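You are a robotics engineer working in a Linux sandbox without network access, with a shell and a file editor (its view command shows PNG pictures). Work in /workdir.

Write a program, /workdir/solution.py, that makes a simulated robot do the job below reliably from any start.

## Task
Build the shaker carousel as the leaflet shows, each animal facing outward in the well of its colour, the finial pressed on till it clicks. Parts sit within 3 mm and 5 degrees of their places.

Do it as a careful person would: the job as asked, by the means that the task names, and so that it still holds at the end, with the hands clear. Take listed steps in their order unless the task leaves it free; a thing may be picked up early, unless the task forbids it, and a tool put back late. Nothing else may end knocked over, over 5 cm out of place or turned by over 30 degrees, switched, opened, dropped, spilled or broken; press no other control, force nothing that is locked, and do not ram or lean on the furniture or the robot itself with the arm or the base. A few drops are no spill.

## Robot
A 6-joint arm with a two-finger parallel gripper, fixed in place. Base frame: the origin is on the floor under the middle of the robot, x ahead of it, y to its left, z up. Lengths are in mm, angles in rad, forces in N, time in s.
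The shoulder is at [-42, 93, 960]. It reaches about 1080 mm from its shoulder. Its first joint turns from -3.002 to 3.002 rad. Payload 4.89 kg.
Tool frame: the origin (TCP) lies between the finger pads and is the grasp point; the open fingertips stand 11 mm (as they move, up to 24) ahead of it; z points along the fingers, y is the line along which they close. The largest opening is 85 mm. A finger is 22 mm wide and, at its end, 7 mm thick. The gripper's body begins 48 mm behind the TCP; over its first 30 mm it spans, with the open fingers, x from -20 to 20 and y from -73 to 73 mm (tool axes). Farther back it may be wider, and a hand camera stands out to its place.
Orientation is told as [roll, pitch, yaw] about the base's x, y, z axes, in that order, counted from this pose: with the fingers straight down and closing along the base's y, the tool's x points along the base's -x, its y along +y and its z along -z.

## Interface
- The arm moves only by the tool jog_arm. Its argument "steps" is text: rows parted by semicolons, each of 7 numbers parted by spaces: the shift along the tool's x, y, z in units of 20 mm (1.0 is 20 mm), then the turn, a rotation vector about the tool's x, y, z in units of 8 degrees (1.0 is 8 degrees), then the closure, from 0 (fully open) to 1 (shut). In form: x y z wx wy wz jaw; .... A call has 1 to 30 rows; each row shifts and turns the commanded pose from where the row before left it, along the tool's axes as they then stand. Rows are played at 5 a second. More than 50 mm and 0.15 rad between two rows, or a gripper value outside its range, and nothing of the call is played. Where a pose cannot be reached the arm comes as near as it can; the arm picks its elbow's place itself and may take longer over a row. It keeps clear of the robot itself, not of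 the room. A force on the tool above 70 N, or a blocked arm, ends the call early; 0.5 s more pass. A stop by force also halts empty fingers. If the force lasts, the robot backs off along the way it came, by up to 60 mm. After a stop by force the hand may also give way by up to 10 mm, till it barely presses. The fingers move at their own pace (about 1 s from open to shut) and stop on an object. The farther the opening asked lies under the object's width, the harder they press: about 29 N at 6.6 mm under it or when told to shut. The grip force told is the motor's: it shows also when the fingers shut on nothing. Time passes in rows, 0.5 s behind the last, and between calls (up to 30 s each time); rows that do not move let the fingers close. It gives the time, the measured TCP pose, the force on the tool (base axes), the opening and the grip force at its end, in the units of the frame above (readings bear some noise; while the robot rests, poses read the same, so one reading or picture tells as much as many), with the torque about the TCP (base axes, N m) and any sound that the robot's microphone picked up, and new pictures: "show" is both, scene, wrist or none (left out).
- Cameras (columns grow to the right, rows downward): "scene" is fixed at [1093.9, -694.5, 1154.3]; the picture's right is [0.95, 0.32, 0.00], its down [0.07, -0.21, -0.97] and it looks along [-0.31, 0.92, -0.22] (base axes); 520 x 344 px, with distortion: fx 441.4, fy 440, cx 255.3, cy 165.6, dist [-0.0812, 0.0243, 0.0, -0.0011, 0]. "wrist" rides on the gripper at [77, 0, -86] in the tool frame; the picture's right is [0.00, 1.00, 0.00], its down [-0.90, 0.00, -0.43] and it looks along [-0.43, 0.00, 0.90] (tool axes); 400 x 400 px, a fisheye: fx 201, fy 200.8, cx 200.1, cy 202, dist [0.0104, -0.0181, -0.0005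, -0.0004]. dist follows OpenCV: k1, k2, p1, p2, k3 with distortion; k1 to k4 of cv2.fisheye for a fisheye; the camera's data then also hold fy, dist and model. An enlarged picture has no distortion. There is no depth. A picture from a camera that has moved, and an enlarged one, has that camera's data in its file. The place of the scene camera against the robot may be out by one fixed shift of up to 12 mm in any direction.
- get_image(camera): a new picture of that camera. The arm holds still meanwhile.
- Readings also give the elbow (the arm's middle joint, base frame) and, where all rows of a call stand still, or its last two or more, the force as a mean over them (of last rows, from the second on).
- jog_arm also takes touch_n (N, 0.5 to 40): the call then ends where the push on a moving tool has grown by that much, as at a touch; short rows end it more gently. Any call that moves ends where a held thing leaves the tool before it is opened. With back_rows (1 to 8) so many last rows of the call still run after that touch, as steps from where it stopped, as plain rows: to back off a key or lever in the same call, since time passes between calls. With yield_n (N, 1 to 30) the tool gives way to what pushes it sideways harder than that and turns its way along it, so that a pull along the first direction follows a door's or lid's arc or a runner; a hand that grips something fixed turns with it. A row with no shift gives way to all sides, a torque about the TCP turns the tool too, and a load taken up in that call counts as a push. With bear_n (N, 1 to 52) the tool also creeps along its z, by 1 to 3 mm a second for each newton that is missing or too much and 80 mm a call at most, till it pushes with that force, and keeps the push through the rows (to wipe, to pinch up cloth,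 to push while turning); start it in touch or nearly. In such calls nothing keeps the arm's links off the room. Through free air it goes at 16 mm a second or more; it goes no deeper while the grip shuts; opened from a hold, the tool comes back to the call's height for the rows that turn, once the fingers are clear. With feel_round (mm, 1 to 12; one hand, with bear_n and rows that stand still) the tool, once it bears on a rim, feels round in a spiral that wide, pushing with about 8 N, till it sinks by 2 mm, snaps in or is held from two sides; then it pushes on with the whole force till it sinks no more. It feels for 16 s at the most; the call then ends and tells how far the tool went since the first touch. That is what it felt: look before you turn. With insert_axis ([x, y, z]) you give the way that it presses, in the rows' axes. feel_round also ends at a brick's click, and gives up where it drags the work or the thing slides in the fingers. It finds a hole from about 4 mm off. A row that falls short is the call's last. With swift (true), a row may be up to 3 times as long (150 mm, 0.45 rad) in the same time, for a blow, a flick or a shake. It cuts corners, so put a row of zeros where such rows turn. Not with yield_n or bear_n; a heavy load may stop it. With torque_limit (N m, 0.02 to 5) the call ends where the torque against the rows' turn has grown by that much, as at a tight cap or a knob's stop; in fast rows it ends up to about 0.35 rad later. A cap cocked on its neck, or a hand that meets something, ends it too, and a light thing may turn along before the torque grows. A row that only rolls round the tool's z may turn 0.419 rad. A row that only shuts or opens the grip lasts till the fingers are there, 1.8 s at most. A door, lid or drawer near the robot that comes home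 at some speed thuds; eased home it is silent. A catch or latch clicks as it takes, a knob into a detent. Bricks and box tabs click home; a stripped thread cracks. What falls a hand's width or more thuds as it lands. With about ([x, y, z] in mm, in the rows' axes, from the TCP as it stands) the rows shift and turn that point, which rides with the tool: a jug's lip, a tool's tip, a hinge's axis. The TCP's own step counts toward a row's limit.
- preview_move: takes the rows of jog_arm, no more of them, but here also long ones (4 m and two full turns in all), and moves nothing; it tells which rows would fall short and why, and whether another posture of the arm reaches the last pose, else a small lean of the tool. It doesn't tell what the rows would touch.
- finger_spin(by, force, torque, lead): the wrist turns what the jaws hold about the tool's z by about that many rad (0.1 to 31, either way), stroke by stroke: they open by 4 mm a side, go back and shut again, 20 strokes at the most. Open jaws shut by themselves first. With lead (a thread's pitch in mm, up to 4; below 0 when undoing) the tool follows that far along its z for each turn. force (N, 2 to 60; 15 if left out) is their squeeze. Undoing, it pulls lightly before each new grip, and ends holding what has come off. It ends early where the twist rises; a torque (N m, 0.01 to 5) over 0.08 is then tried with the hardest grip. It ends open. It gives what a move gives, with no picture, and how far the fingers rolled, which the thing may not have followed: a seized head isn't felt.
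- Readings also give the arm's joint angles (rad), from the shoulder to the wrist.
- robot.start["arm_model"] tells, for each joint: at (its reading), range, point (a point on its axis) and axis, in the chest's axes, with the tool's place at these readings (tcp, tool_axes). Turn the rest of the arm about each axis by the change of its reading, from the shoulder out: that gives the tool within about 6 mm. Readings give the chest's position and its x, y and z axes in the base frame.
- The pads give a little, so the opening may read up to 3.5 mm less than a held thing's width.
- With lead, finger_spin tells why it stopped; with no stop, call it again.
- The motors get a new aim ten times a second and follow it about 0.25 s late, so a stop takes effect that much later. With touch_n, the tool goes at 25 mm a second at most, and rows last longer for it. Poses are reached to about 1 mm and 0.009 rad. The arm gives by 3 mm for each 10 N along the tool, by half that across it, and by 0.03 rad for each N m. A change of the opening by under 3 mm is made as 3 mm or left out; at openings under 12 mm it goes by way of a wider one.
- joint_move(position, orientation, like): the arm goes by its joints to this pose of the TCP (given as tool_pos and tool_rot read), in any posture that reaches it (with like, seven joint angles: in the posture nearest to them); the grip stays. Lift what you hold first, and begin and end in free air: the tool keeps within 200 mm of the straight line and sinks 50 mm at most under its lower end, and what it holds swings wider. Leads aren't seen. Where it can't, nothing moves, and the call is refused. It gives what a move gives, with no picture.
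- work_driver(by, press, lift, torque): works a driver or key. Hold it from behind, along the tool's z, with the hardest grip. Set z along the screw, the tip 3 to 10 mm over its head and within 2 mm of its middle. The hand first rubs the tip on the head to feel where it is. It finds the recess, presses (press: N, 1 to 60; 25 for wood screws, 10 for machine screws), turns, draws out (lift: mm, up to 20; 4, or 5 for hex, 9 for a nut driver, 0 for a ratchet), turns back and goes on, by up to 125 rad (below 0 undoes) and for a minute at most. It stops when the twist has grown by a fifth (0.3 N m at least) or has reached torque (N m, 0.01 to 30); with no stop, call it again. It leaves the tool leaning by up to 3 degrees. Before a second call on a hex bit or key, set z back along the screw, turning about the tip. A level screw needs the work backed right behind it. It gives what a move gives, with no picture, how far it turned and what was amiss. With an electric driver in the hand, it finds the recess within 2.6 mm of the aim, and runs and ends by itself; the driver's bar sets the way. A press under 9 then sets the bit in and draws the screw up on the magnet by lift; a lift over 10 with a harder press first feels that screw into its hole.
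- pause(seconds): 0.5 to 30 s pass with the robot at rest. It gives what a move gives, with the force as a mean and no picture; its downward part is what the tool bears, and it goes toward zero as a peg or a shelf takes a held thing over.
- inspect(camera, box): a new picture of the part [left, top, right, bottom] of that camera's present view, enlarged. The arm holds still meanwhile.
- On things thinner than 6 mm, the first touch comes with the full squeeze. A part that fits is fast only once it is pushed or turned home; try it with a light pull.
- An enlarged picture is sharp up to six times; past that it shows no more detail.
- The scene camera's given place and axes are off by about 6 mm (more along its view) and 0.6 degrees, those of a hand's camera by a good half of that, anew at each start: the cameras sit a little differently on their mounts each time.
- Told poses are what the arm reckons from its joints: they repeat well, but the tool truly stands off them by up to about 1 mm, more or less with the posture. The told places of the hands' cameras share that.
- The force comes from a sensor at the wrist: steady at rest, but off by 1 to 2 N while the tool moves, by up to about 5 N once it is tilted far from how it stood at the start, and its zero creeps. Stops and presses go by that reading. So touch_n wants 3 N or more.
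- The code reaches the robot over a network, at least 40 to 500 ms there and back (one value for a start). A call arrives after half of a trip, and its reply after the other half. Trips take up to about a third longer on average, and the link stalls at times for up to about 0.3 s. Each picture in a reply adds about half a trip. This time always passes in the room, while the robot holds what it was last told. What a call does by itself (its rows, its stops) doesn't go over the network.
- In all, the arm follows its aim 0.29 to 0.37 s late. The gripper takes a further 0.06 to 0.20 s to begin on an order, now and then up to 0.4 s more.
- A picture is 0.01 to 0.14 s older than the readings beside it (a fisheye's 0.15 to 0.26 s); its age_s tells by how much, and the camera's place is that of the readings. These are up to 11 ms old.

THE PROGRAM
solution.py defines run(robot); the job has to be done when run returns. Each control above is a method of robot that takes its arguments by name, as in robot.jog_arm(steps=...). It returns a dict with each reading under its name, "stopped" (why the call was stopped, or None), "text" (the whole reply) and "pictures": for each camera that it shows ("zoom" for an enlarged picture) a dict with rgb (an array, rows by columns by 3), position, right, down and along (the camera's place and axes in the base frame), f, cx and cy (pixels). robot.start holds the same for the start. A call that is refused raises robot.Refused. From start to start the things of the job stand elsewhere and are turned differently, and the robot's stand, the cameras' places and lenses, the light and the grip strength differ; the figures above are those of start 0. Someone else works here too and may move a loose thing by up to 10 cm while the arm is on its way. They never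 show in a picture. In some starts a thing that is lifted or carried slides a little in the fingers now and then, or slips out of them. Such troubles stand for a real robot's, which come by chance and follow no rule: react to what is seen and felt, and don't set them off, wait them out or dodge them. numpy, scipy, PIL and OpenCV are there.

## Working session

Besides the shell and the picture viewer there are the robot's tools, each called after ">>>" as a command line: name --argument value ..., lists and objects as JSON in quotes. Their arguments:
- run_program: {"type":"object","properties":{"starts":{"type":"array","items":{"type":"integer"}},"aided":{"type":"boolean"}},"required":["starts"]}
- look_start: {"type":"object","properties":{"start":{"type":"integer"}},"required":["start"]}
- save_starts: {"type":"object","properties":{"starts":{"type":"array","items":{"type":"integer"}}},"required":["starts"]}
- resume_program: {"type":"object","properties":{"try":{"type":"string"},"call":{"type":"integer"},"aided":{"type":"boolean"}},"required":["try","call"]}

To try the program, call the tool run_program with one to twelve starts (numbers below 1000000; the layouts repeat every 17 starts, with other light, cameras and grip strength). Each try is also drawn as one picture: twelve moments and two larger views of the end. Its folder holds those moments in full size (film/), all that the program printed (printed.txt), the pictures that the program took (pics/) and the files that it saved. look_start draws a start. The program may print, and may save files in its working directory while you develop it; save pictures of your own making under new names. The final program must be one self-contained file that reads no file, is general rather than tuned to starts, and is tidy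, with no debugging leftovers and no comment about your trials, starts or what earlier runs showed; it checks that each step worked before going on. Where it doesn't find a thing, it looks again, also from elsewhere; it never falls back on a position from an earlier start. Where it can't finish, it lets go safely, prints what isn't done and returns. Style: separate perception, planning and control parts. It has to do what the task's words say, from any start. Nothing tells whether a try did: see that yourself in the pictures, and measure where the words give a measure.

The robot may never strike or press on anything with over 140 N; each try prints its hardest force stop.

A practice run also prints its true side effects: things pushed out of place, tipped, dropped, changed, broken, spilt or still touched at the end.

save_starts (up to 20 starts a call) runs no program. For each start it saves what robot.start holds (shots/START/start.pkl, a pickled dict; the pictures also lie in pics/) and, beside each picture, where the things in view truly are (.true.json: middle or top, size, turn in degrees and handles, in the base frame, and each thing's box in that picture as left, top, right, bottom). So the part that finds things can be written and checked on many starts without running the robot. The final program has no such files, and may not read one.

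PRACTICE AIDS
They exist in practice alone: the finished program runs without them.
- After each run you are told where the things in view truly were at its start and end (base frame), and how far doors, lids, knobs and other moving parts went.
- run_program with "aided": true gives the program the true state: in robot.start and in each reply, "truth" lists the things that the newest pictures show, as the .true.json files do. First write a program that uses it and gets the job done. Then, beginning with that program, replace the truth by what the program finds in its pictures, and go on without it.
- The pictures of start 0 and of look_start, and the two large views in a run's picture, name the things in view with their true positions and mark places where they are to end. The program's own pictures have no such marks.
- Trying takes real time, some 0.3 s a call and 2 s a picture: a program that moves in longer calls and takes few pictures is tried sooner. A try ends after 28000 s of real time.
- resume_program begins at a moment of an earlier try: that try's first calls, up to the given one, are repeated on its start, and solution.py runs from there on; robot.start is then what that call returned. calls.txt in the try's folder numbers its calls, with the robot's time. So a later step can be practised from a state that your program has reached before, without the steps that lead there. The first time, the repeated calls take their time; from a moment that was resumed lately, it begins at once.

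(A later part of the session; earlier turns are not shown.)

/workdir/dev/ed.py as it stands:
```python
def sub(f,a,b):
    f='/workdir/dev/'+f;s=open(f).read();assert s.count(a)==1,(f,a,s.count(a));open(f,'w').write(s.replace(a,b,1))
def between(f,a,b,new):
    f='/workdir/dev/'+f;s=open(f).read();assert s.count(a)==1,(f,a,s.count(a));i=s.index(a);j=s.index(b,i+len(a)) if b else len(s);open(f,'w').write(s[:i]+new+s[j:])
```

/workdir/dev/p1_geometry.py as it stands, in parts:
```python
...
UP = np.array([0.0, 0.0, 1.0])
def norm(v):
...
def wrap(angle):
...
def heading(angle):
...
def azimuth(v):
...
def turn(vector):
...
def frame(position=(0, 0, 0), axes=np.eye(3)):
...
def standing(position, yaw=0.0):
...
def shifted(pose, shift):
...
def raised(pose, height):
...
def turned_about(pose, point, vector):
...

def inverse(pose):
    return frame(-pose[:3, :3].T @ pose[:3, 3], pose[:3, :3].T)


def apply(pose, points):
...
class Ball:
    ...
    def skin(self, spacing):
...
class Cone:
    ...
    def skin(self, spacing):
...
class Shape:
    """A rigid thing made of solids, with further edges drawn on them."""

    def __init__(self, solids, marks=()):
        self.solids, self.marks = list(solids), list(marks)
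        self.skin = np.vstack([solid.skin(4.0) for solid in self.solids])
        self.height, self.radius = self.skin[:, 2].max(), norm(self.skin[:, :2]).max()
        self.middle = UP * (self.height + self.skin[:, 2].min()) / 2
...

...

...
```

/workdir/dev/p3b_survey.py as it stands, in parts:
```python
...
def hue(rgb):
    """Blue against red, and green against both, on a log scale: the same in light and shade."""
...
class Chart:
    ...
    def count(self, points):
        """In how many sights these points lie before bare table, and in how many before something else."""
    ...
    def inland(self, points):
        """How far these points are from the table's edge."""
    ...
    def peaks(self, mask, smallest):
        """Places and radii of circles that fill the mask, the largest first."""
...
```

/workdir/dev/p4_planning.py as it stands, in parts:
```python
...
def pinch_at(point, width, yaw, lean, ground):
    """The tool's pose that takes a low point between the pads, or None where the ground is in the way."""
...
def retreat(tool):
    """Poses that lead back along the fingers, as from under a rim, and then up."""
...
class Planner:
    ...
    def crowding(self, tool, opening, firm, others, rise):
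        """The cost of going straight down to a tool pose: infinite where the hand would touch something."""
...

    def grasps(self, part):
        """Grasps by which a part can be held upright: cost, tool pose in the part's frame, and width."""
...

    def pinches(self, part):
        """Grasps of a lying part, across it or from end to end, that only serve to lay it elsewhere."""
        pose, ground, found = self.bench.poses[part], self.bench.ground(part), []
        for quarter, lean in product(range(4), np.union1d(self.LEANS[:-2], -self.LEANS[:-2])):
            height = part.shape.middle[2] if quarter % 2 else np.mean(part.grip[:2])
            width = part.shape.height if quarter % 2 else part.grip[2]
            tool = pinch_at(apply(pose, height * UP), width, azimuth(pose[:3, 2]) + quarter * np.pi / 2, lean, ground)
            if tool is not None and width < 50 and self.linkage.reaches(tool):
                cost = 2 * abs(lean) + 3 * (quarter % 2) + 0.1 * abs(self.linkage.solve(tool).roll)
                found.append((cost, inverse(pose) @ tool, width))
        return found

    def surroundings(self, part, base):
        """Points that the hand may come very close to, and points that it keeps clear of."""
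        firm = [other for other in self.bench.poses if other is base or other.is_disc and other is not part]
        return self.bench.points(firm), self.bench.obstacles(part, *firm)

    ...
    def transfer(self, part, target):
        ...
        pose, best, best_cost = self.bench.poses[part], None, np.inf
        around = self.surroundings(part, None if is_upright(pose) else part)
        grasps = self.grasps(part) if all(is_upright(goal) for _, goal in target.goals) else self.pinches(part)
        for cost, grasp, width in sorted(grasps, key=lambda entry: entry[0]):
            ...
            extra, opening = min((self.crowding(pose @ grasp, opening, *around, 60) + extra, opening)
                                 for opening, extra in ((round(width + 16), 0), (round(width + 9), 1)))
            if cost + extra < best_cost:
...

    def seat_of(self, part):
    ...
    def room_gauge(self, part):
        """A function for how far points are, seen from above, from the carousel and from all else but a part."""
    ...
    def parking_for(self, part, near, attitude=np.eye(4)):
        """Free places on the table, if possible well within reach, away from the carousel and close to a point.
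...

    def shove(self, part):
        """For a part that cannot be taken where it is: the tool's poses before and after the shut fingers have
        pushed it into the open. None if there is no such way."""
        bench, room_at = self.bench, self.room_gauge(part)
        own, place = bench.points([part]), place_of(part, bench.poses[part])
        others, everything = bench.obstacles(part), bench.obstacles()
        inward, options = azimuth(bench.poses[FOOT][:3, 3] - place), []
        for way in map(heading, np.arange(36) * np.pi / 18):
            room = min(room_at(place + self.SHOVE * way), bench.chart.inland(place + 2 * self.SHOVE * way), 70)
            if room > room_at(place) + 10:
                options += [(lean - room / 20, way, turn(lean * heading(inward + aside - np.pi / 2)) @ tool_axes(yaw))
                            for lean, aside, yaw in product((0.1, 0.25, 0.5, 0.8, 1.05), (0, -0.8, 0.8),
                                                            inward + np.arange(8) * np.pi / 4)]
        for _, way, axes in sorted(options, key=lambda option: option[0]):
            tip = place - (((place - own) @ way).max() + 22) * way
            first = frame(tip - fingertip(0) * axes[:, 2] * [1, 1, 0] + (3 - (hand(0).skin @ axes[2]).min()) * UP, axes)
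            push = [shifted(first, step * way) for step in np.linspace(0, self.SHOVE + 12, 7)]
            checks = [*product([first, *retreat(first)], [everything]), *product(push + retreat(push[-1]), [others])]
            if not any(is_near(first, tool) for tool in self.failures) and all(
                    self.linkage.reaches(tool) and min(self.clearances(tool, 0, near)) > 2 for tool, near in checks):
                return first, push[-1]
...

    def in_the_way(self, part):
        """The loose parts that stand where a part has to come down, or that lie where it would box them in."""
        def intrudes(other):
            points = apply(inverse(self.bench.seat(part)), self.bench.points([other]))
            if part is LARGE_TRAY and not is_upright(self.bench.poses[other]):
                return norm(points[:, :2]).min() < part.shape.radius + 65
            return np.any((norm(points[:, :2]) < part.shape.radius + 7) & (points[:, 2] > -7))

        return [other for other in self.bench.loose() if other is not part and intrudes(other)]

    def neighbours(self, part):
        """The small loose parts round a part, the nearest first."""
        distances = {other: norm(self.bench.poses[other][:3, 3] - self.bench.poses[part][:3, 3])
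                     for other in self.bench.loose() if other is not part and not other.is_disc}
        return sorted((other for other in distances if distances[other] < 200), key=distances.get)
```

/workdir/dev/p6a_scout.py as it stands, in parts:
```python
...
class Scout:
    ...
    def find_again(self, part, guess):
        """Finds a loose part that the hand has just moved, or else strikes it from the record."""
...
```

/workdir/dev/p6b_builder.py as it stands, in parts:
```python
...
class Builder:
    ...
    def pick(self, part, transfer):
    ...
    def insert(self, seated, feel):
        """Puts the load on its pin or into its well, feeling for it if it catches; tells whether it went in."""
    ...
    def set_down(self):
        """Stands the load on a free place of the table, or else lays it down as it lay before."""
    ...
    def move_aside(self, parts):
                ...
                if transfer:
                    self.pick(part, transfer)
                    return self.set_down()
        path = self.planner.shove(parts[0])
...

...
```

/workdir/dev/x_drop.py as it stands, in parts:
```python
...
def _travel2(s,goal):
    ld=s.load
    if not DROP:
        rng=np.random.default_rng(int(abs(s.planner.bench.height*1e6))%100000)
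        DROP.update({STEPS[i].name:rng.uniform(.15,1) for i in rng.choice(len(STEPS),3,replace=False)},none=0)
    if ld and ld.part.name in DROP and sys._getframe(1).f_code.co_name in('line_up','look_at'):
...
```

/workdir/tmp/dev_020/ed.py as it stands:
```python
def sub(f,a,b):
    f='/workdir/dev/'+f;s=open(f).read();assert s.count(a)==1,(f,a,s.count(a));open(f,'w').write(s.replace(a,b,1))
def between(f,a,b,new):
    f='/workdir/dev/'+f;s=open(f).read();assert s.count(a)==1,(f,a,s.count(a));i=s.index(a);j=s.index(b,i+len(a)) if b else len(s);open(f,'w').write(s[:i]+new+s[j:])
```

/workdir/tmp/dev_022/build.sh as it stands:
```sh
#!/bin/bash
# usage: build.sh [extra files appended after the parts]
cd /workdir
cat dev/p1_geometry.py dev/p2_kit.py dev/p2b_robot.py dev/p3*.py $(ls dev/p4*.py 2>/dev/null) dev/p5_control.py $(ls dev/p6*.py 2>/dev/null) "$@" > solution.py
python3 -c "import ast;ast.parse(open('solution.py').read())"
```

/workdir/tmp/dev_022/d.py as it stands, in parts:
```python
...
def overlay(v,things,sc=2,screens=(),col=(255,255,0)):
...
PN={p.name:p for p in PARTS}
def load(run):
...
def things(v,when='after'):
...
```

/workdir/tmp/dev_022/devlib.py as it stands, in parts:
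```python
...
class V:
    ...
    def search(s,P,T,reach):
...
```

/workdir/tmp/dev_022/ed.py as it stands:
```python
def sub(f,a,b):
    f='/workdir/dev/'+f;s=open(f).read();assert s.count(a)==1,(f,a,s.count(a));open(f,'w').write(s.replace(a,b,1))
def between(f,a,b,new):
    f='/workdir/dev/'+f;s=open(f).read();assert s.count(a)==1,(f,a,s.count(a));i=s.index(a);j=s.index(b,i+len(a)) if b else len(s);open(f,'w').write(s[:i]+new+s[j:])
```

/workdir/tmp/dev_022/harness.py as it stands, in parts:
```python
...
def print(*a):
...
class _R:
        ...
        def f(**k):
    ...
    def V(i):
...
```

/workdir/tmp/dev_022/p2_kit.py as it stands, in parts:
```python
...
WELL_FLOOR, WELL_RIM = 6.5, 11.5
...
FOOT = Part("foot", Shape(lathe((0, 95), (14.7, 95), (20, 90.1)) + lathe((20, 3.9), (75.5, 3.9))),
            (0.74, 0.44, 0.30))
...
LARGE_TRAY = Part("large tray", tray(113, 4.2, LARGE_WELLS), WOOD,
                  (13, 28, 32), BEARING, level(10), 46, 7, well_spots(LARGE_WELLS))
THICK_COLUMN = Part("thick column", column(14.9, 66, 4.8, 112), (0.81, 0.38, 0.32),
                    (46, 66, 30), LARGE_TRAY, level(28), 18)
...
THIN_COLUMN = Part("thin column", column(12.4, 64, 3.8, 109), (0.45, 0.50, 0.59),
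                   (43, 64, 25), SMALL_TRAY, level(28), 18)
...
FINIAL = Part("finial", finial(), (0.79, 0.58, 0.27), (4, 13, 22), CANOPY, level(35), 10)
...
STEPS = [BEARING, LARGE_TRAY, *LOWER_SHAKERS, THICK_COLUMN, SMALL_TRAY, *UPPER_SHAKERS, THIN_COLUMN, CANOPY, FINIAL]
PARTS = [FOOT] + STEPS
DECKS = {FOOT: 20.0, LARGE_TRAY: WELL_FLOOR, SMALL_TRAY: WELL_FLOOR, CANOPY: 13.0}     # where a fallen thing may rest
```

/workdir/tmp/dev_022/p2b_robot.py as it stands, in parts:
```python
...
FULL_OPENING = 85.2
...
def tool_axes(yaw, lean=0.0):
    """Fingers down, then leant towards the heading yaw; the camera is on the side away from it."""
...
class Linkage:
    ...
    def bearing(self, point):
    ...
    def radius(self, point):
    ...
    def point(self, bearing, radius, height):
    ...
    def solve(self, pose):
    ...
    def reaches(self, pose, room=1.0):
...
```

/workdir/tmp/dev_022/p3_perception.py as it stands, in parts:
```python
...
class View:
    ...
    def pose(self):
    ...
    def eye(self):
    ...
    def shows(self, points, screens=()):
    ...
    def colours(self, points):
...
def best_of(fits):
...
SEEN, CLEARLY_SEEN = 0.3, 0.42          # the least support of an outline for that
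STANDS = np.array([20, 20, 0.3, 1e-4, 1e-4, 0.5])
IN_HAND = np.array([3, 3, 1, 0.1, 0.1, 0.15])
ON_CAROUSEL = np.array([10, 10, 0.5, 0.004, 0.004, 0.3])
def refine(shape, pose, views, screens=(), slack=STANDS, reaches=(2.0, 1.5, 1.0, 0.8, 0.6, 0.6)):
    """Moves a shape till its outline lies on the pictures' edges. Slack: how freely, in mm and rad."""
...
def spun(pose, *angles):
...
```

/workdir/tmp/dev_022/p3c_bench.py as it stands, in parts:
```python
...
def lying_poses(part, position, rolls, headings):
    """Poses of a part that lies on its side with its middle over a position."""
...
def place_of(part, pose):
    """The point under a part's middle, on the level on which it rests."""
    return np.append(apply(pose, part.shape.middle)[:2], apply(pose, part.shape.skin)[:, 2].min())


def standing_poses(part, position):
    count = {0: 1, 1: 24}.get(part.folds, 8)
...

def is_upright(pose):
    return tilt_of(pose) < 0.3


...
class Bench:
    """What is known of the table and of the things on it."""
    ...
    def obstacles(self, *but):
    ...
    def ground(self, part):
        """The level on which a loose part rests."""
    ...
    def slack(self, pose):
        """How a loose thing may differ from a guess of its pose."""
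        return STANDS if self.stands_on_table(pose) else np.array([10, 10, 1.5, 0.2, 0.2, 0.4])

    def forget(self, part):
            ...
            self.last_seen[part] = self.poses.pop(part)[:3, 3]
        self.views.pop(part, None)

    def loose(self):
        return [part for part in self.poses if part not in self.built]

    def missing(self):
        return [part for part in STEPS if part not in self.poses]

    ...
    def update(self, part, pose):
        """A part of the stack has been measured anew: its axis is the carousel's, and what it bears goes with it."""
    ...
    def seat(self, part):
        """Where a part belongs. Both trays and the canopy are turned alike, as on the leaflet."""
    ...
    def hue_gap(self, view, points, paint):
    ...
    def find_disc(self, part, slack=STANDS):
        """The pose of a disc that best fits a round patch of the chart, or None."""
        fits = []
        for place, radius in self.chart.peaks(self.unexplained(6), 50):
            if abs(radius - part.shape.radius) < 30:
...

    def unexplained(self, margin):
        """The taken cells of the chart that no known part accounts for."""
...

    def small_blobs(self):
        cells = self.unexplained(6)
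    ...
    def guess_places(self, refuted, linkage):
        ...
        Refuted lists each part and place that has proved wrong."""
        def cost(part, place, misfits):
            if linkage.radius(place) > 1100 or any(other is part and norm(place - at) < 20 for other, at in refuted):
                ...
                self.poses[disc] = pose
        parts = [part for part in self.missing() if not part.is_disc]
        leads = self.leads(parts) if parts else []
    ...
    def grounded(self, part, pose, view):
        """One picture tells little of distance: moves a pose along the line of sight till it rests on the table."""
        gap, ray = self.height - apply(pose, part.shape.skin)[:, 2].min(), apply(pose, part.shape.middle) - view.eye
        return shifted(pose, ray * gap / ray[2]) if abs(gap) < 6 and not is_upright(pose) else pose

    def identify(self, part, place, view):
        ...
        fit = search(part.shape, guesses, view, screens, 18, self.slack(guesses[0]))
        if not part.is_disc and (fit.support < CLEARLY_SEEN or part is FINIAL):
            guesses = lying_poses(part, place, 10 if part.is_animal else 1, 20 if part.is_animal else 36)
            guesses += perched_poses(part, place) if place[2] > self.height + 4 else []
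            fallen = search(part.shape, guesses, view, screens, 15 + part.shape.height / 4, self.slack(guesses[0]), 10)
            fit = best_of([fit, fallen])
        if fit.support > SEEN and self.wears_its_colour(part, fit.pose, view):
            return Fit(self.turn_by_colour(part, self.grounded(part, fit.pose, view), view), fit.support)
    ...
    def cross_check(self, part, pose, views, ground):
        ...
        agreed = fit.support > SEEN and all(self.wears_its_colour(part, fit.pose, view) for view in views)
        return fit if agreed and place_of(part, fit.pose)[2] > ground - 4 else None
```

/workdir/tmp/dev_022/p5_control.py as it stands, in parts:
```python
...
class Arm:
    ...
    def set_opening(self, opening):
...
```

```bash
cd /workdir; python3 - <<'E'
import sys;sys.path.insert(0,'dev')
from ed import *
sub('p1_geometry.py','''def inverse(pose):
    return frame(-pose[:3, :3].T @ pose[:3, 3], pose[:3, :3].T)
''','''def inverse(pose):
    return np.linalg.inv(pose)
''')
E
cat > tmp/h7.py <<'E'
import sys;sys.path.insert(0,'/workdir/dev')
from d import *
ims=[];lab=[];part=PN['purple owl']
for run,I in (('024_start38',(162,164)),('024_start40',(201,202)),('024_start42',(160,161))):
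    D=load(run);V=[D['views'][i] for i in I];S=D['states'][-1]
    b=Bench(S['height']);b.hue=S['hue']
    T=min([t for t in V[0].e['truth'] if 'owl' in t['name'] and t['tilt']>50],key=lambda t:t['centre'][2]);place=np.append(T['centre'][:2],b.height)
    for v in V:
        G=lying_poses(part,place,10,20);f=search(part.shape,G,v,(),25,b.slack(G[0]),10)
        fs=[refine(part.shape,p,[v],(),b.slack(G[0]),(3,2,1.5,1,.8,.6,.6)) for p in spun(f.pose,*np.arange(-12,12)*np.pi/12)]
        g=best_of(fs);pts=apply(g.pose,part.shape.skin);pts=pts[v.shows(pts,[(part.shape,raised(g.pose,-.5))])]
        print(run,round(f.support,2),round(g.support,2),apply(g.pose,part.shape.middle),T['centre'],'hue',b.hue_gap(v,pts,part.colour).round(2),np.median(hue(v.colours(pts)),0)-b.hue,hue(150*np.array(part.colour)),b.hue)
        ims.append(overlay(v,[(part.shape,g.pose)],1.3));lab.append(run)
grid(ims,3,'/workdir/tmp/a.png',lab)
E
python3 tmp/h7.py
```

```text
024_start38 0.25 0.52 [529.33 768.72 754.93] [529.0, 770.0, 756.0] hue 1.13 [-0.09 -0.15] [-0.08 -0.32] [0.15 0.05]
024_start38 0.26 0.46 [530.13 768.54 753.83] [529.0, 770.0, 756.0] hue 1.0 [-0.12 -0.17] [-0.08 -0.32] [0.15 0.05]
024_start40 0.44 0.47 [747.14 551.13 752.54] [745.0, 553.0, 756.0] hue 0.48 [-0.06 -0.25] [-0.08 -0.32] [0.1  0.03]
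024_start40 0.36 0.47 [748.24 555.29 750.49] [745.0, 553.0, 756.0] hue 0.63 [-0.06 -0.23] [-0.08 -0.32] [0.1  0.03]
024_start42 0.43 0.55 [616.75 305.95 754.3 ] [616.0, 306.0, 756.0] hue 1.1 [-0.12 -0.16] [-0.08 -0.32] [-0.05  0.01]
024_start42 0.49 0.49 [617.02 308.08 753.72] [616.0, 306.0, 756.0] hue 1.15 [-0.12 -0.15] [-0.08 -0.32] [-0.05  0.01]
```

View /workdir/tmp/a.png

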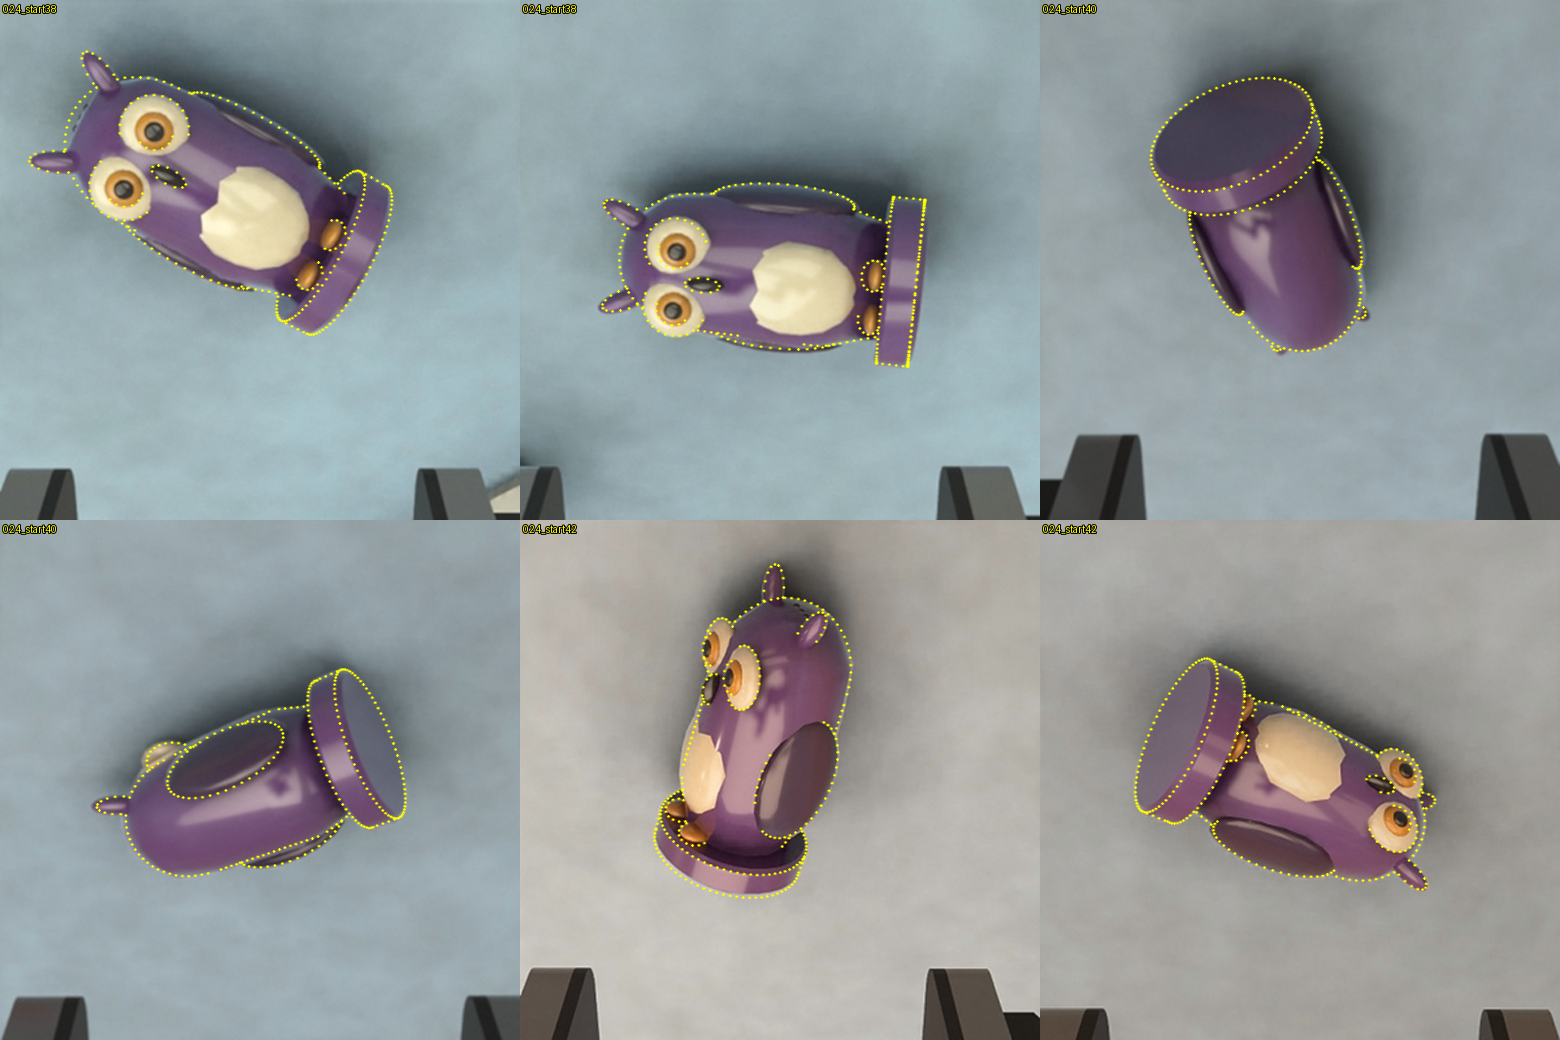

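```bash
cd /workdir/dev; python3 - <<'E'
from ed import *
sub('p1_geometry.py','''    """A rigid thing made of solids, with further edges drawn on them."""''','''    """A rigid thing made of solids, with further edges drawn on them. It rests on the first, standing or lying."""''')
sub('p1_geometry.py','''        self.skin = np.vstack([solid.skin(4.0) for solid in self.solids])
''','''        self.skin, self.sole = np.vstack([solid.skin(4.0) for solid in self.solids]), self.solids[0].skin(4.0)
''')
sub('p3c_bench.py','''apply(pose, part.shape.skin)[:, 2].min())


def standing_poses''','''apply(pose, part.shape.sole)[:, 2].min())


def standing_poses''')
sub('p3c_bench.py','''        gap, ray = self.height - apply(pose, part.shape.skin)[:, 2].min(), apply(pose, part.shape.middle) - view.eye
''','''        gap, ray = self.height - place_of(part, pose)[2], apply(pose, part.shape.middle) - view.eye
''')
sub('p3c_bench.py','''            fallen = search(part.shape, guesses, view, screens, 15 + part.shape.height / 4, self.slack(guesses[0]), 10)
            fit = best_of([fit, fallen])
''','''            slack = self.slack(guesses[0])
            fallen = search(part.shape, guesses, view, screens, 15 + part.shape.height / 4, slack, 10)
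            rolled = [refine(part.shape, pose, [view], screens, slack, (3, 2, 1.5, 1, 0.8, 0.6, 0.6))
                      for pose in spun(fallen.pose, *np.arange(24) * np.pi / 12) if part.is_animal]
            fit = best_of([fit, fallen, *rolled])
''')
sub('p3c_bench.py','''place_of(part, fit.pose)[2] > ground - 4''','''place_of(part, fit.pose)[2] > ground - 6''')
sub('p3c_bench.py','''        self.views.pop(part, None)

''','''        self.views.pop(part, None)
        self.built = [other for other in self.built if other is not part]

''')
sub('p3c_bench.py','''    def missing(self):''','''    def is_astray(self, part):
        """Whether a loose part rests on the carousel, but not in its seat."""
        place = self.poses[part][:3, 3]
        seated = part.carrier in self.built and norm(place - self.seat(part)[:3, 3]) < 8
        return (not seated and self.ground(part) > self.height
                and norm((place_of(part, self.poses[part]) - self.poses[FOOT][:3, 3])[:2]) < LARGE_TRAY.shape.radius)

    def over(self, part):
        """The other parts that a part would meet on its way straight up."""
        own = self.points([part])
        footprint = cKDTree(own[:, :2])

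        def overhangs(points):
            distances, nearest = footprint.query(points[:, :2], distance_upper_bound=1.5)
            return np.sum(points[distances < 1.5, 2] > own[nearest[distances < 1.5], 2] + 12) > 3

        return [other for other in self.poses
                if other is not part and other.is_animal | other.is_disc and overhangs(self.points([other]))]

    def missing(self):''')
sub('p4_planning.py','''            if tool is not None and width < 50 and''','''            if tool is not None and width < FULL_OPENING - 11 and''')
sub('p4_planning.py','''        around = self.surroundings(part, None if is_upright(pose) else part)
''','''        if self.bench.over(part):
            return None
        around = self.surroundings(part, None if is_upright(pose) else part)
''')
sub('p4_planning.py','''for opening, extra in ((round(width + 16), 0), (round(width + 9), 1)))''','''for opening, extra in ((min(round(width + 16), 85), 0), (round(width + 9), 1)))''')
between('p4_planning.py','    def shove(self','            tip = place','''    def shove(self, part):
        """For a part on the table that cannot be taken where it is: the tool's poses before and after the shut
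        fingers have pushed it into the open, or closer. None if there is no such way."""
        bench, room_at = self.bench, self.room_gauge(part)
        own, place = bench.points([part]), place_of(part, bench.poses[part])
        others, everything = bench.obstacles(part), bench.obstacles()

        def merit(point):
            return min(room_at(point), bench.chart.inland(point) - 30, 70) - max(self.linkage.radius(point) - 800, 0)

        to_carousel, options = (bench.poses[FOOT][:3, 3] - place)[:2], []
        towards = azimuth(to_carousel) if norm(to_carousel) < 180 else self.linkage.bearing(place)
        for way in map(heading, np.arange(36) * np.pi / 18):
            gain = merit(place + self.SHOVE * way) - merit(place)
            if gain > 10 and bench.ground(part) == bench.height and not part.is_disc:
                options += [(lean - gain / 20, way, turn(lean * heading(towards + aside - np.pi / 2)) @ tool_axes(yaw))
                            for lean, aside, yaw in product((0.1, 0.25, 0.5, 0.8, 1.05), (0, -0.8, 0.8),
                                                            towards + np.arange(8) * np.pi / 4)]
        for _, way, axes in sorted(options, key=lambda option: option[0]):
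''')
between('p4_planning.py','    def in_the_way',None,'''    def in_the_way(self, part):
        """The loose parts that have fallen on the carousel, stand where a part has to come down, or lie where it
        would box them in."""
        def intrudes(other):
            points = apply(inverse(self.bench.seat(part)), self.bench.points([other]))
            if part is LARGE_TRAY and not is_upright(self.bench.poses[other]):
                return norm(points[:, :2]).min() < part.shape.radius + 65
            return np.any((norm(points[:, :2]) < part.shape.radius + 7) & (points[:, 2] > -7))

        return [other for other in self.bench.loose()
                if other is not part and (self.bench.is_astray(other) or intrudes(other))]

    def blockers(self, part):
        """The fewest shakers and loose parts that have to go so that a part can be taken; the nearest first."""
        bench, pose = self.bench, self.bench.poses[part]
        middle, over, best = apply(pose, part.shape.middle), bench.over(part), None
        movable = {other: bench.points([other]) for other in bench.poses
                   if other is not part and (other.is_animal or other not in bench.built)
                   and norm(bench.poses[other][:3, 3] - middle) < 250}
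        if any(other not in movable for other in over):
            return []
        fixed, nothing = bench.obstacles(*[part] * is_upright(pose), *movable), np.zeros((0, 3))
        grasps = self.grasps(part) + ([] if is_upright(pose) else self.pinches(part))
        for _, grasp, width in sorted(grasps, key=lambda entry: entry[0])[:150]:
            tool, opening = pose @ grasp, round(width + 9)
            if self.crowding(tool, opening, fixed, nothing, 60) < np.inf:
                found = [other for other, points in movable.items()
                         if other in over or self.crowding(tool, opening, nothing, points, 60) == np.inf]
                best = found if found and len(found) < len(best or movable) + (not best) else best
        return sorted(best or [], key=lambda other: norm(movable[other] - middle).min())
''')
between('p6b_builder.py','    def shove(self','        self.pick(part, transfer)\n        self.arm.has','''    def park(self, part):
        """Takes a part to a free place, upright if it can be; tells whether there was a way to."""
        pose = self.bench.poses[part]
        place = place_of(part, pose)
        for attitude in (np.eye(4), shifted(pose, -place)):
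            transfer = self.planner.transfer(part, self.planner.parking_for(part, place, attitude))
            if transfer:
                self.pick(part, transfer)
                self.set_down()
                return True
        return False

    def shove(self, part):
        """Pushes a part along the table with the shut fingers; tells whether there was a way to."""
        arm, pose, ends = self.arm, self.bench.poses[part], self.planner.shove(part)
        if ends is None:
            return False
        *way_in, above = retreat(ends[0])
        arm.set_opening(0)
        self.pilot.travel(above)
        if arm.follow(way_in[::-1], ends[:1], speed=25, touch_n=5) and arm.follow(ends[1:], speed=20, touch_n=8):
            pose = shifted(pose, 0.8 * (ends[1] - ends[0])[:3, 3])
        else:
            self.planner.failures.append(ends[0])
        arm.follow(retreat(arm.aim), speed=50, rest=1)
        arm.set_opening(40)
        self.scout.find_again(part, pose)
        return True

    def move_aside(self, part):
        """Gets a part into the open, or else one of the things that keep the hand from it."""
        if not (self.park(part) or any(map(self.park, self.planner.blockers(part))) or self.shove(part)):
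            raise Trouble(f"the {part.name} cannot be taken")

    def add(self, part):
        """Puts a part in its place, or does what that needs first."""
        planner = self.planner
        if planner.in_the_way(part):
            return self.move_aside(planner.in_the_way(part)[0])
        transfer = planner.transfer(part, planner.seat_of(part))
        if transfer is None:
            return self.move_aside(part)
''')
E
cd /workdir; awk 'length>120{print FILENAME": "FNR}' dev/p[0-9]*.py; cat > tmp/h8.py <<'E'
import sys;sys.path.insert(0,'/workdir/tmp')
from f1 import *
def park(P,b,part):
    pose=b.poses[part];place=place_of(part,pose)
    return next((t for att in (np.eye(4),shifted(pose,-place)) if (t:=P.transfer(part,P.parking_for(part,place,att)))),None)
for run,name,n in (('024_start47','thick column',1),('024_start44','thick column',1),('024_start35','purple owl',1)):
    D,S,b,P=state(run,name,n);part=PN[name]
    print(run,'astray',b.is_astray(part),[o.name for o in b.over(part)])
    for k in range(5):
        t=time.time()
        if park(P,b,part):print('  parks',round(time.time()-t));break
        B=P.blockers(part);print('  blockers',[o.name for o in B],round(time.time()-t))
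        o=next((o for o in B if park(P,b,o)),None)
        if o is None:print('  shove',P.shove(part) is not None,round(time.time()-t));break
        print('  remove',o.name);b.forget(o)
D,S,b,P=state('022_start41','finial');print({p.name:[o.name for o in b.over(p)] for p in b.poses if p.is_animal})
D,S,b,P=state('022_start41','thick column');print({p.name:[o.name for o in b.over(p)] for p in b.poses if b.over(p)})
E
python3 tmp/h8.py
```

```text
024_start47 astray True []Traceback (most recent call last):
  File "/workdir/tmp/h8.py", line 12, in <module>
    B=P.blockers(part);print('  blockers',[o.name for o in B],round(time.time()-t))
  File "/workdir/dev/p4_planning.py", line 306, in blockers
    fixed, nothing = bench.obstacles(*[part] * is_upright(pose), *movable), np.zeros((0, 3))
                                      ~~~~~~~^~~~~~~~~~~~~~~~~~
TypeError: can't multiply sequence by non-int of type 'numpy.bool'
```

```bash
cd /workdir/dev; python3 - <<'E'
from ed import *
between('p4_planning.py','    def blockers',None,'''    def blockers(self, part):
        """The fewest shakers and loose parts that have to go so that a part can be taken; the nearest first."""
        bench, pose = self.bench, self.bench.poses[part]
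        middle, over, choices = apply(pose, part.shape.middle), bench.over(part), []
        movable = {other: bench.points([other]) for other in bench.poses
                   if other is not part and (other.is_animal or other not in bench.built)
                   and norm(bench.poses[other][:3, 3] - middle) < 250}
        fixed, nothing = bench.obstacles(*movable), np.zeros((0, 3))
        grasps = self.grasps(part) + ([] if is_upright(pose) else self.pinches(part))
        for _, grasp, width in sorted(grasps, key=lambda entry: entry[0])[:150]:
            tool, opening = pose @ grasp, round(width + 9)
            if set(over) <= set(movable) and self.crowding(tool, opening, fixed, nothing, 60) < np.inf:
                choices.append([other for other, points in movable.items()
                                if other in over or self.crowding(tool, opening, nothing, points, 60) == np.inf])
        fewest = min(filter(None, choices), key=len, default=[])
        return sorted(fewest, key=lambda other: norm(movable[other] - middle).min())
''')
E
cd /workdir; python3 tmp/h8.py
```

```text
024_start47 astray True []
  blockers ['white hen'] 2
  remove white hen
  parks 1
024_start44 astray True []
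  blockers [] 1
  shove False 1
024_start35 astray False []
  blockers [] 0
  shove False 4
{'white hen': ['small tray', 'yellow hen', 'canopy'], 'blue rabbit': ['small tray', 'canopy'], 'green owl': ['small tray', 'teal bear', 'canopy'], 'pink pig': ['small tray', 'canopy'], 'brown bear': ['small tray', 'canopy'], 'black cat': ['small tray', 'canopy'], 'orange fox': ['small tray', 'purple owl', 'canopy'], 'yellow hen': ['canopy'], 'red dog': ['canopy'], 'purple owl': ['canopy'], 'teal bear': ['canopy']}
{'foot': ['large tray', 'white hen', 'blue rabbit', 'green owl', 'pink pig', 'brown bear', 'black cat', 'orange fox'], 'bearing': ['foot', 'large tray'], 'large tray': ['foot', 'white hen', 'blue rabbit', 'green owl', 'pink pig', 'brown bear', 'black cat', 'orange fox']}
```

```bash
cd /workdir/dev; python3 - <<'E'
from ed import *
sub('p3c_bench.py','''        return [other for other in self.poses
                if other is not part and other.is_animal | other.is_disc and overhangs(self.points([other]))]
''','''        return [other for other in self.poses if other not in (part, FOOT) and (other.is_animal or other.is_disc)
                and overhangs(self.points([other]))]
''')
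between('p4_planning.py','    def pinches','    def surroundings','''    def pinches(self, part):
        """Grasps of a lying part, across it or from end to end, that only serve to lay it elsewhere."""
        pose, ground, found = self.bench.poses[part], self.bench.ground(part), []
        heights = [np.mean(part.grip[:2])] + ([32, 12] if part in (THICK_COLUMN, THIN_COLUMN) else [])
        holds = [(rank, height, part.grip[2], 0) for rank, height in enumerate(heights)]
        holds += [(3, part.shape.middle[2], part.shape.height, np.pi / 2)]
        leans = np.union1d(self.LEANS[:-2], -self.LEANS[:-2])
        for (cost, height, width, yaw), flip, lean in product(holds, (0, np.pi), leans):
            tool = pinch_at(apply(pose, height * UP), width, azimuth(pose[:3, 2]) + yaw + flip, lean, ground)
            if tool is not None and width < FULL_OPENING - 11 and self.linkage.reaches(tool):
                cost += 2 * abs(lean) + 0.1 * abs(self.linkage.solve(tool).roll)
                found.append((cost, inverse(pose) @ tool, width))
        return found

''')
E
cd /workdir; python3 tmp/h8.py | head -9; cat > tmp/h9.py <<'E'
import sys;sys.path.insert(0,'/workdir/tmp')
from f1 import *
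D,S,b,P=state('024_start35','purple owl',1);part=PN['purple owl'];pose=b.poses[part];place=place_of(part,pose);L=P.linkage
print(place,L.radius(place),b.chart.inland(place),np.degrees(wrap(azimuth(pose[:3,2])-L.bearing(place))),P.room_gauge(part)(place),len(P.grasps(part)),len(P.pinches(part)))
for lean in (0,.25,.5,.7,.87,1.05,1.2,1.35):
    o=[]
    for aside in (-.6,-.3,0,.3,.6):
        br=L.bearing(place);ax=tool_axes(br+aside,lean)
        o.append(max([r for r in range(800,1200,5) if L.reaches(frame(L.point(br,r,b.height+10)-24*ax[:,2],ax))],default=0))
    print(lean,o)
E
python3 tmp/h9.py
```

```text
024_start47 astray True []
  blockers ['white hen'] 4
  remove white hen
  parks 1
024_start44 astray True []
  blockers [] 3
  shove False 3
024_start35 astray False []
  blockers [] 0
[797.36 717.17 740.58] 1028.5383021750256 288.4995667241114 -41.24362633880064 34.71163747011958 0 0
0 [915, 915, 915, 915, 915]
0.25 [965, 975, 980, 975, 965]
0.5 [1010, 1025, 1030, 1025, 1010]
0.7 [1030, 1050, 1060, 1055, 1035]
0.87 [1040, 1065, 1075, 1070, 1050]
1.05 [1040, 1070, 1080, 1075, 1050]
1.2 [1025, 1060, 1075, 1065, 1040]
1.35 [1005, 1045, 1060, 1050, 1015]
```

```bash
cd /workdir/dev; python3 - <<'E'
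from ed import *
sub('p4_planning.py','''    def grasps(self, part):''','''    def floor(self, part):
        """The level above which the fingertips stay at a part: on a tray, that of the wells' rims."""
        ground = self.bench.ground(part)
        lies_on_disc = ground > self.bench.height and not is_upright(self.bench.poses[part])
        return ground + lies_on_disc * (WELL_RIM - WELL_FLOOR)

    def grasps(self, part):''')
s=open('p4_planning.py').read();assert s.count('self.bench.poses[part], self.bench.ground(part), []')==2
open('p4_planning.py','w').write(s.replace('self.bench.poses[part], self.bench.ground(part), []','self.bench.poses[part], self.floor(part), []'))
E
cd /workdir; python3 tmp/h8.py | head -9; cat >> tmp/h9.py <<'E'
st=b.strangers;d=norm((st-place)[:,:2]);print(st[d<60][:,:2].mean(0),st[d<60][:,2].max(),(d<60).sum())
import matplotlib;matplotlib.use('Agg');import matplotlib.pyplot as plt
plt.figure(figsize=(6,6));plt.scatter(*st[:,:2].T,c=st[:,2],s=4);plt.scatter(*b.points(b.poses)[:,:2].T,c='r',s=.2);plt.axis('equal');plt.savefig('tmp/a.png',dpi=90)
E
python3 tmp/h9.py | tail -1
```

```text
024_start47 astray True []
  blockers ['white hen'] 13
  remove white hen
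  parks 2
024_start44 astray True []
  blockers ['brown bear'] 4
  remove brown bear
  parks 2
024_start35 astray False []
[820.   754.72] 1010.6267935814126 795Traceback (most recent call last):
  File "/workdir/tmp/h9.py", line 12, in <module>
    import matplotlib;matplotlib.use('Agg');import matplotlib.pyplot as plt
    ^^^^^^^^^^^^^^^^^
ModuleNotFoundError: No module named 'matplotlib'
```

```bash
cd /workdir/dev; python3 - <<'E'
from ed import *
sub('p3c_bench.py','''def is_upright(pose):''','''def propped_poses(part, position):
    """Poses of a disc that has fallen on other things."""
    radius, turns = part.shape.radius, standing_poses(part, position)
    return [raised(pose, height) for pose, height in product(turns, (35, 70))] + [
        raised(turned_about(pose, position, tilt * heading(side)), radius * np.sin(tilt))
        for pose, tilt, side in product(turns[::2], (0.15, 0.3, 0.5, 0.75), np.arange(10) * np.pi / 5)]


def is_upright(pose):''')
between('p3c_bench.py','    def unexplained','    def small_blobs','''    def unexplained(self, margin, parts=PARTS):
        """The taken cells of the chart that none of these parts is known to account for."""
        cells, points = self.chart.taken.copy(), self.points(part for part in parts if part in self.poses)
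        if len(points):
            cells[cells] = cKDTree(points[:, :2]).query(self.chart.places[cells][:, :2])[0] > margin
        return cells

    def disc_leads(self, part):
        """Poses near which a disc may be, the likeliest first."""
        found = self.find_disc(part)
        leads = [] if found is None else [found]
        if part in self.last_seen:
            patches = self.chart.peaks(self.unexplained(6, DECKS), 0.45 * part.shape.radius)
            leads += [standing(place) for place, _ in patches if norm((place - self.last_seen[part])[:2]) < 250]
        return leads + ([self.seat(part)] if part.carrier in self.built else [])

''')
sub('p3c_bench.py','''        for place, radius in self.chart.peaks(self.unexplained(6), 50):''','''        for place, radius in self.chart.peaks(self.unexplained(6, DECKS), 50):''')
between('p3c_bench.py','        def cost(part, place, misfits)','        parts = [part for part in self.missing() if not','''        def is_open(part, place):
            return linkage.radius(place) < 1100 and all(norm(place - at) > 20 for other, at in refuted if other is part)

        def cost(part, place, misfits):
            distance = norm((place - self.last_seen.get(part, place))[:2])
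            return min(misfits.get(part, 9) + np.clip(distance / 100 - 1, 0, 3), 9) if is_open(part, place) else 9

        for disc in [part for part in self.missing() if part.is_disc]:
            pose = next((pose for pose in self.disc_leads(disc) if is_open(disc, pose[:3, 3])), None)
            if pose is not None:
                self.poses[disc] = pose
''')
sub('p3c_bench.py','''        if not part.is_disc and (fit.support < CLEARLY_SEEN or part is FINIAL):
''','''        if part.is_disc and fit.support < CLEARLY_SEEN:
            fit = best_of([fit, search(part.shape, propped_poses(part, place), view, screens, 35, PROPPED, 10)])
        elif fit.support < CLEARLY_SEEN or part is FINIAL:
''')
sub('p3_perception.py','''IN_HAND = ''','''FALLEN = np.array([10, 10, 1.5, 0.2, 0.2, 0.4])
PROPPED = np.array([10, 10, 10, 0.2, 0.2, 0.4])
IN_HAND = ''')
sub('p3c_bench.py','''else np.array([10, 10, 1.5, 0.2, 0.2, 0.4])''','''else FALLEN''')
sub('p3c_bench.py','''            slack = self.slack(guesses[0])
            fallen = search(part.shape, guesses, view, screens, 15 + part.shape.height / 4, slack, 10)
            rolled = [refine(part.shape, pose, [view], screens, slack, ''','''            fallen = search(part.shape, guesses, view, screens, 15 + part.shape.height / 4, FALLEN, 10)
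            rolled = [refine(part.shape, pose, [view], screens, FALLEN, ''')
s=open('x_drop.py').read()
s=s.replace("if not DROP:","if ld and not DROP:").replace("s.planner.bench.height*1e6","s.planner.bench.poses[FOOT][0,3]*1e4").replace("DROP.update({STEPS[i].name:rng.uniform(.15,1) for i in rng.choice(len(STEPS),3,replace=False)},none=0)","w=np.array([.5 if p.is_animal else 1.5 if p.is_disc else 1 for p in STEPS]);DROP.update({STEPS[i].name:rng.uniform(.1,1) for i in rng.choice(len(STEPS),3,replace=False,p=w/w.sum())},none=0)")
open('x_drop.py','w').write(s)
E
cd /workdir; awk 'length>120{print FILENAME": "FNR}' dev/p[0-9]*.py; dev/build.sh dev/harness.py dev/x_drop.py
```

```text
(no output)
```

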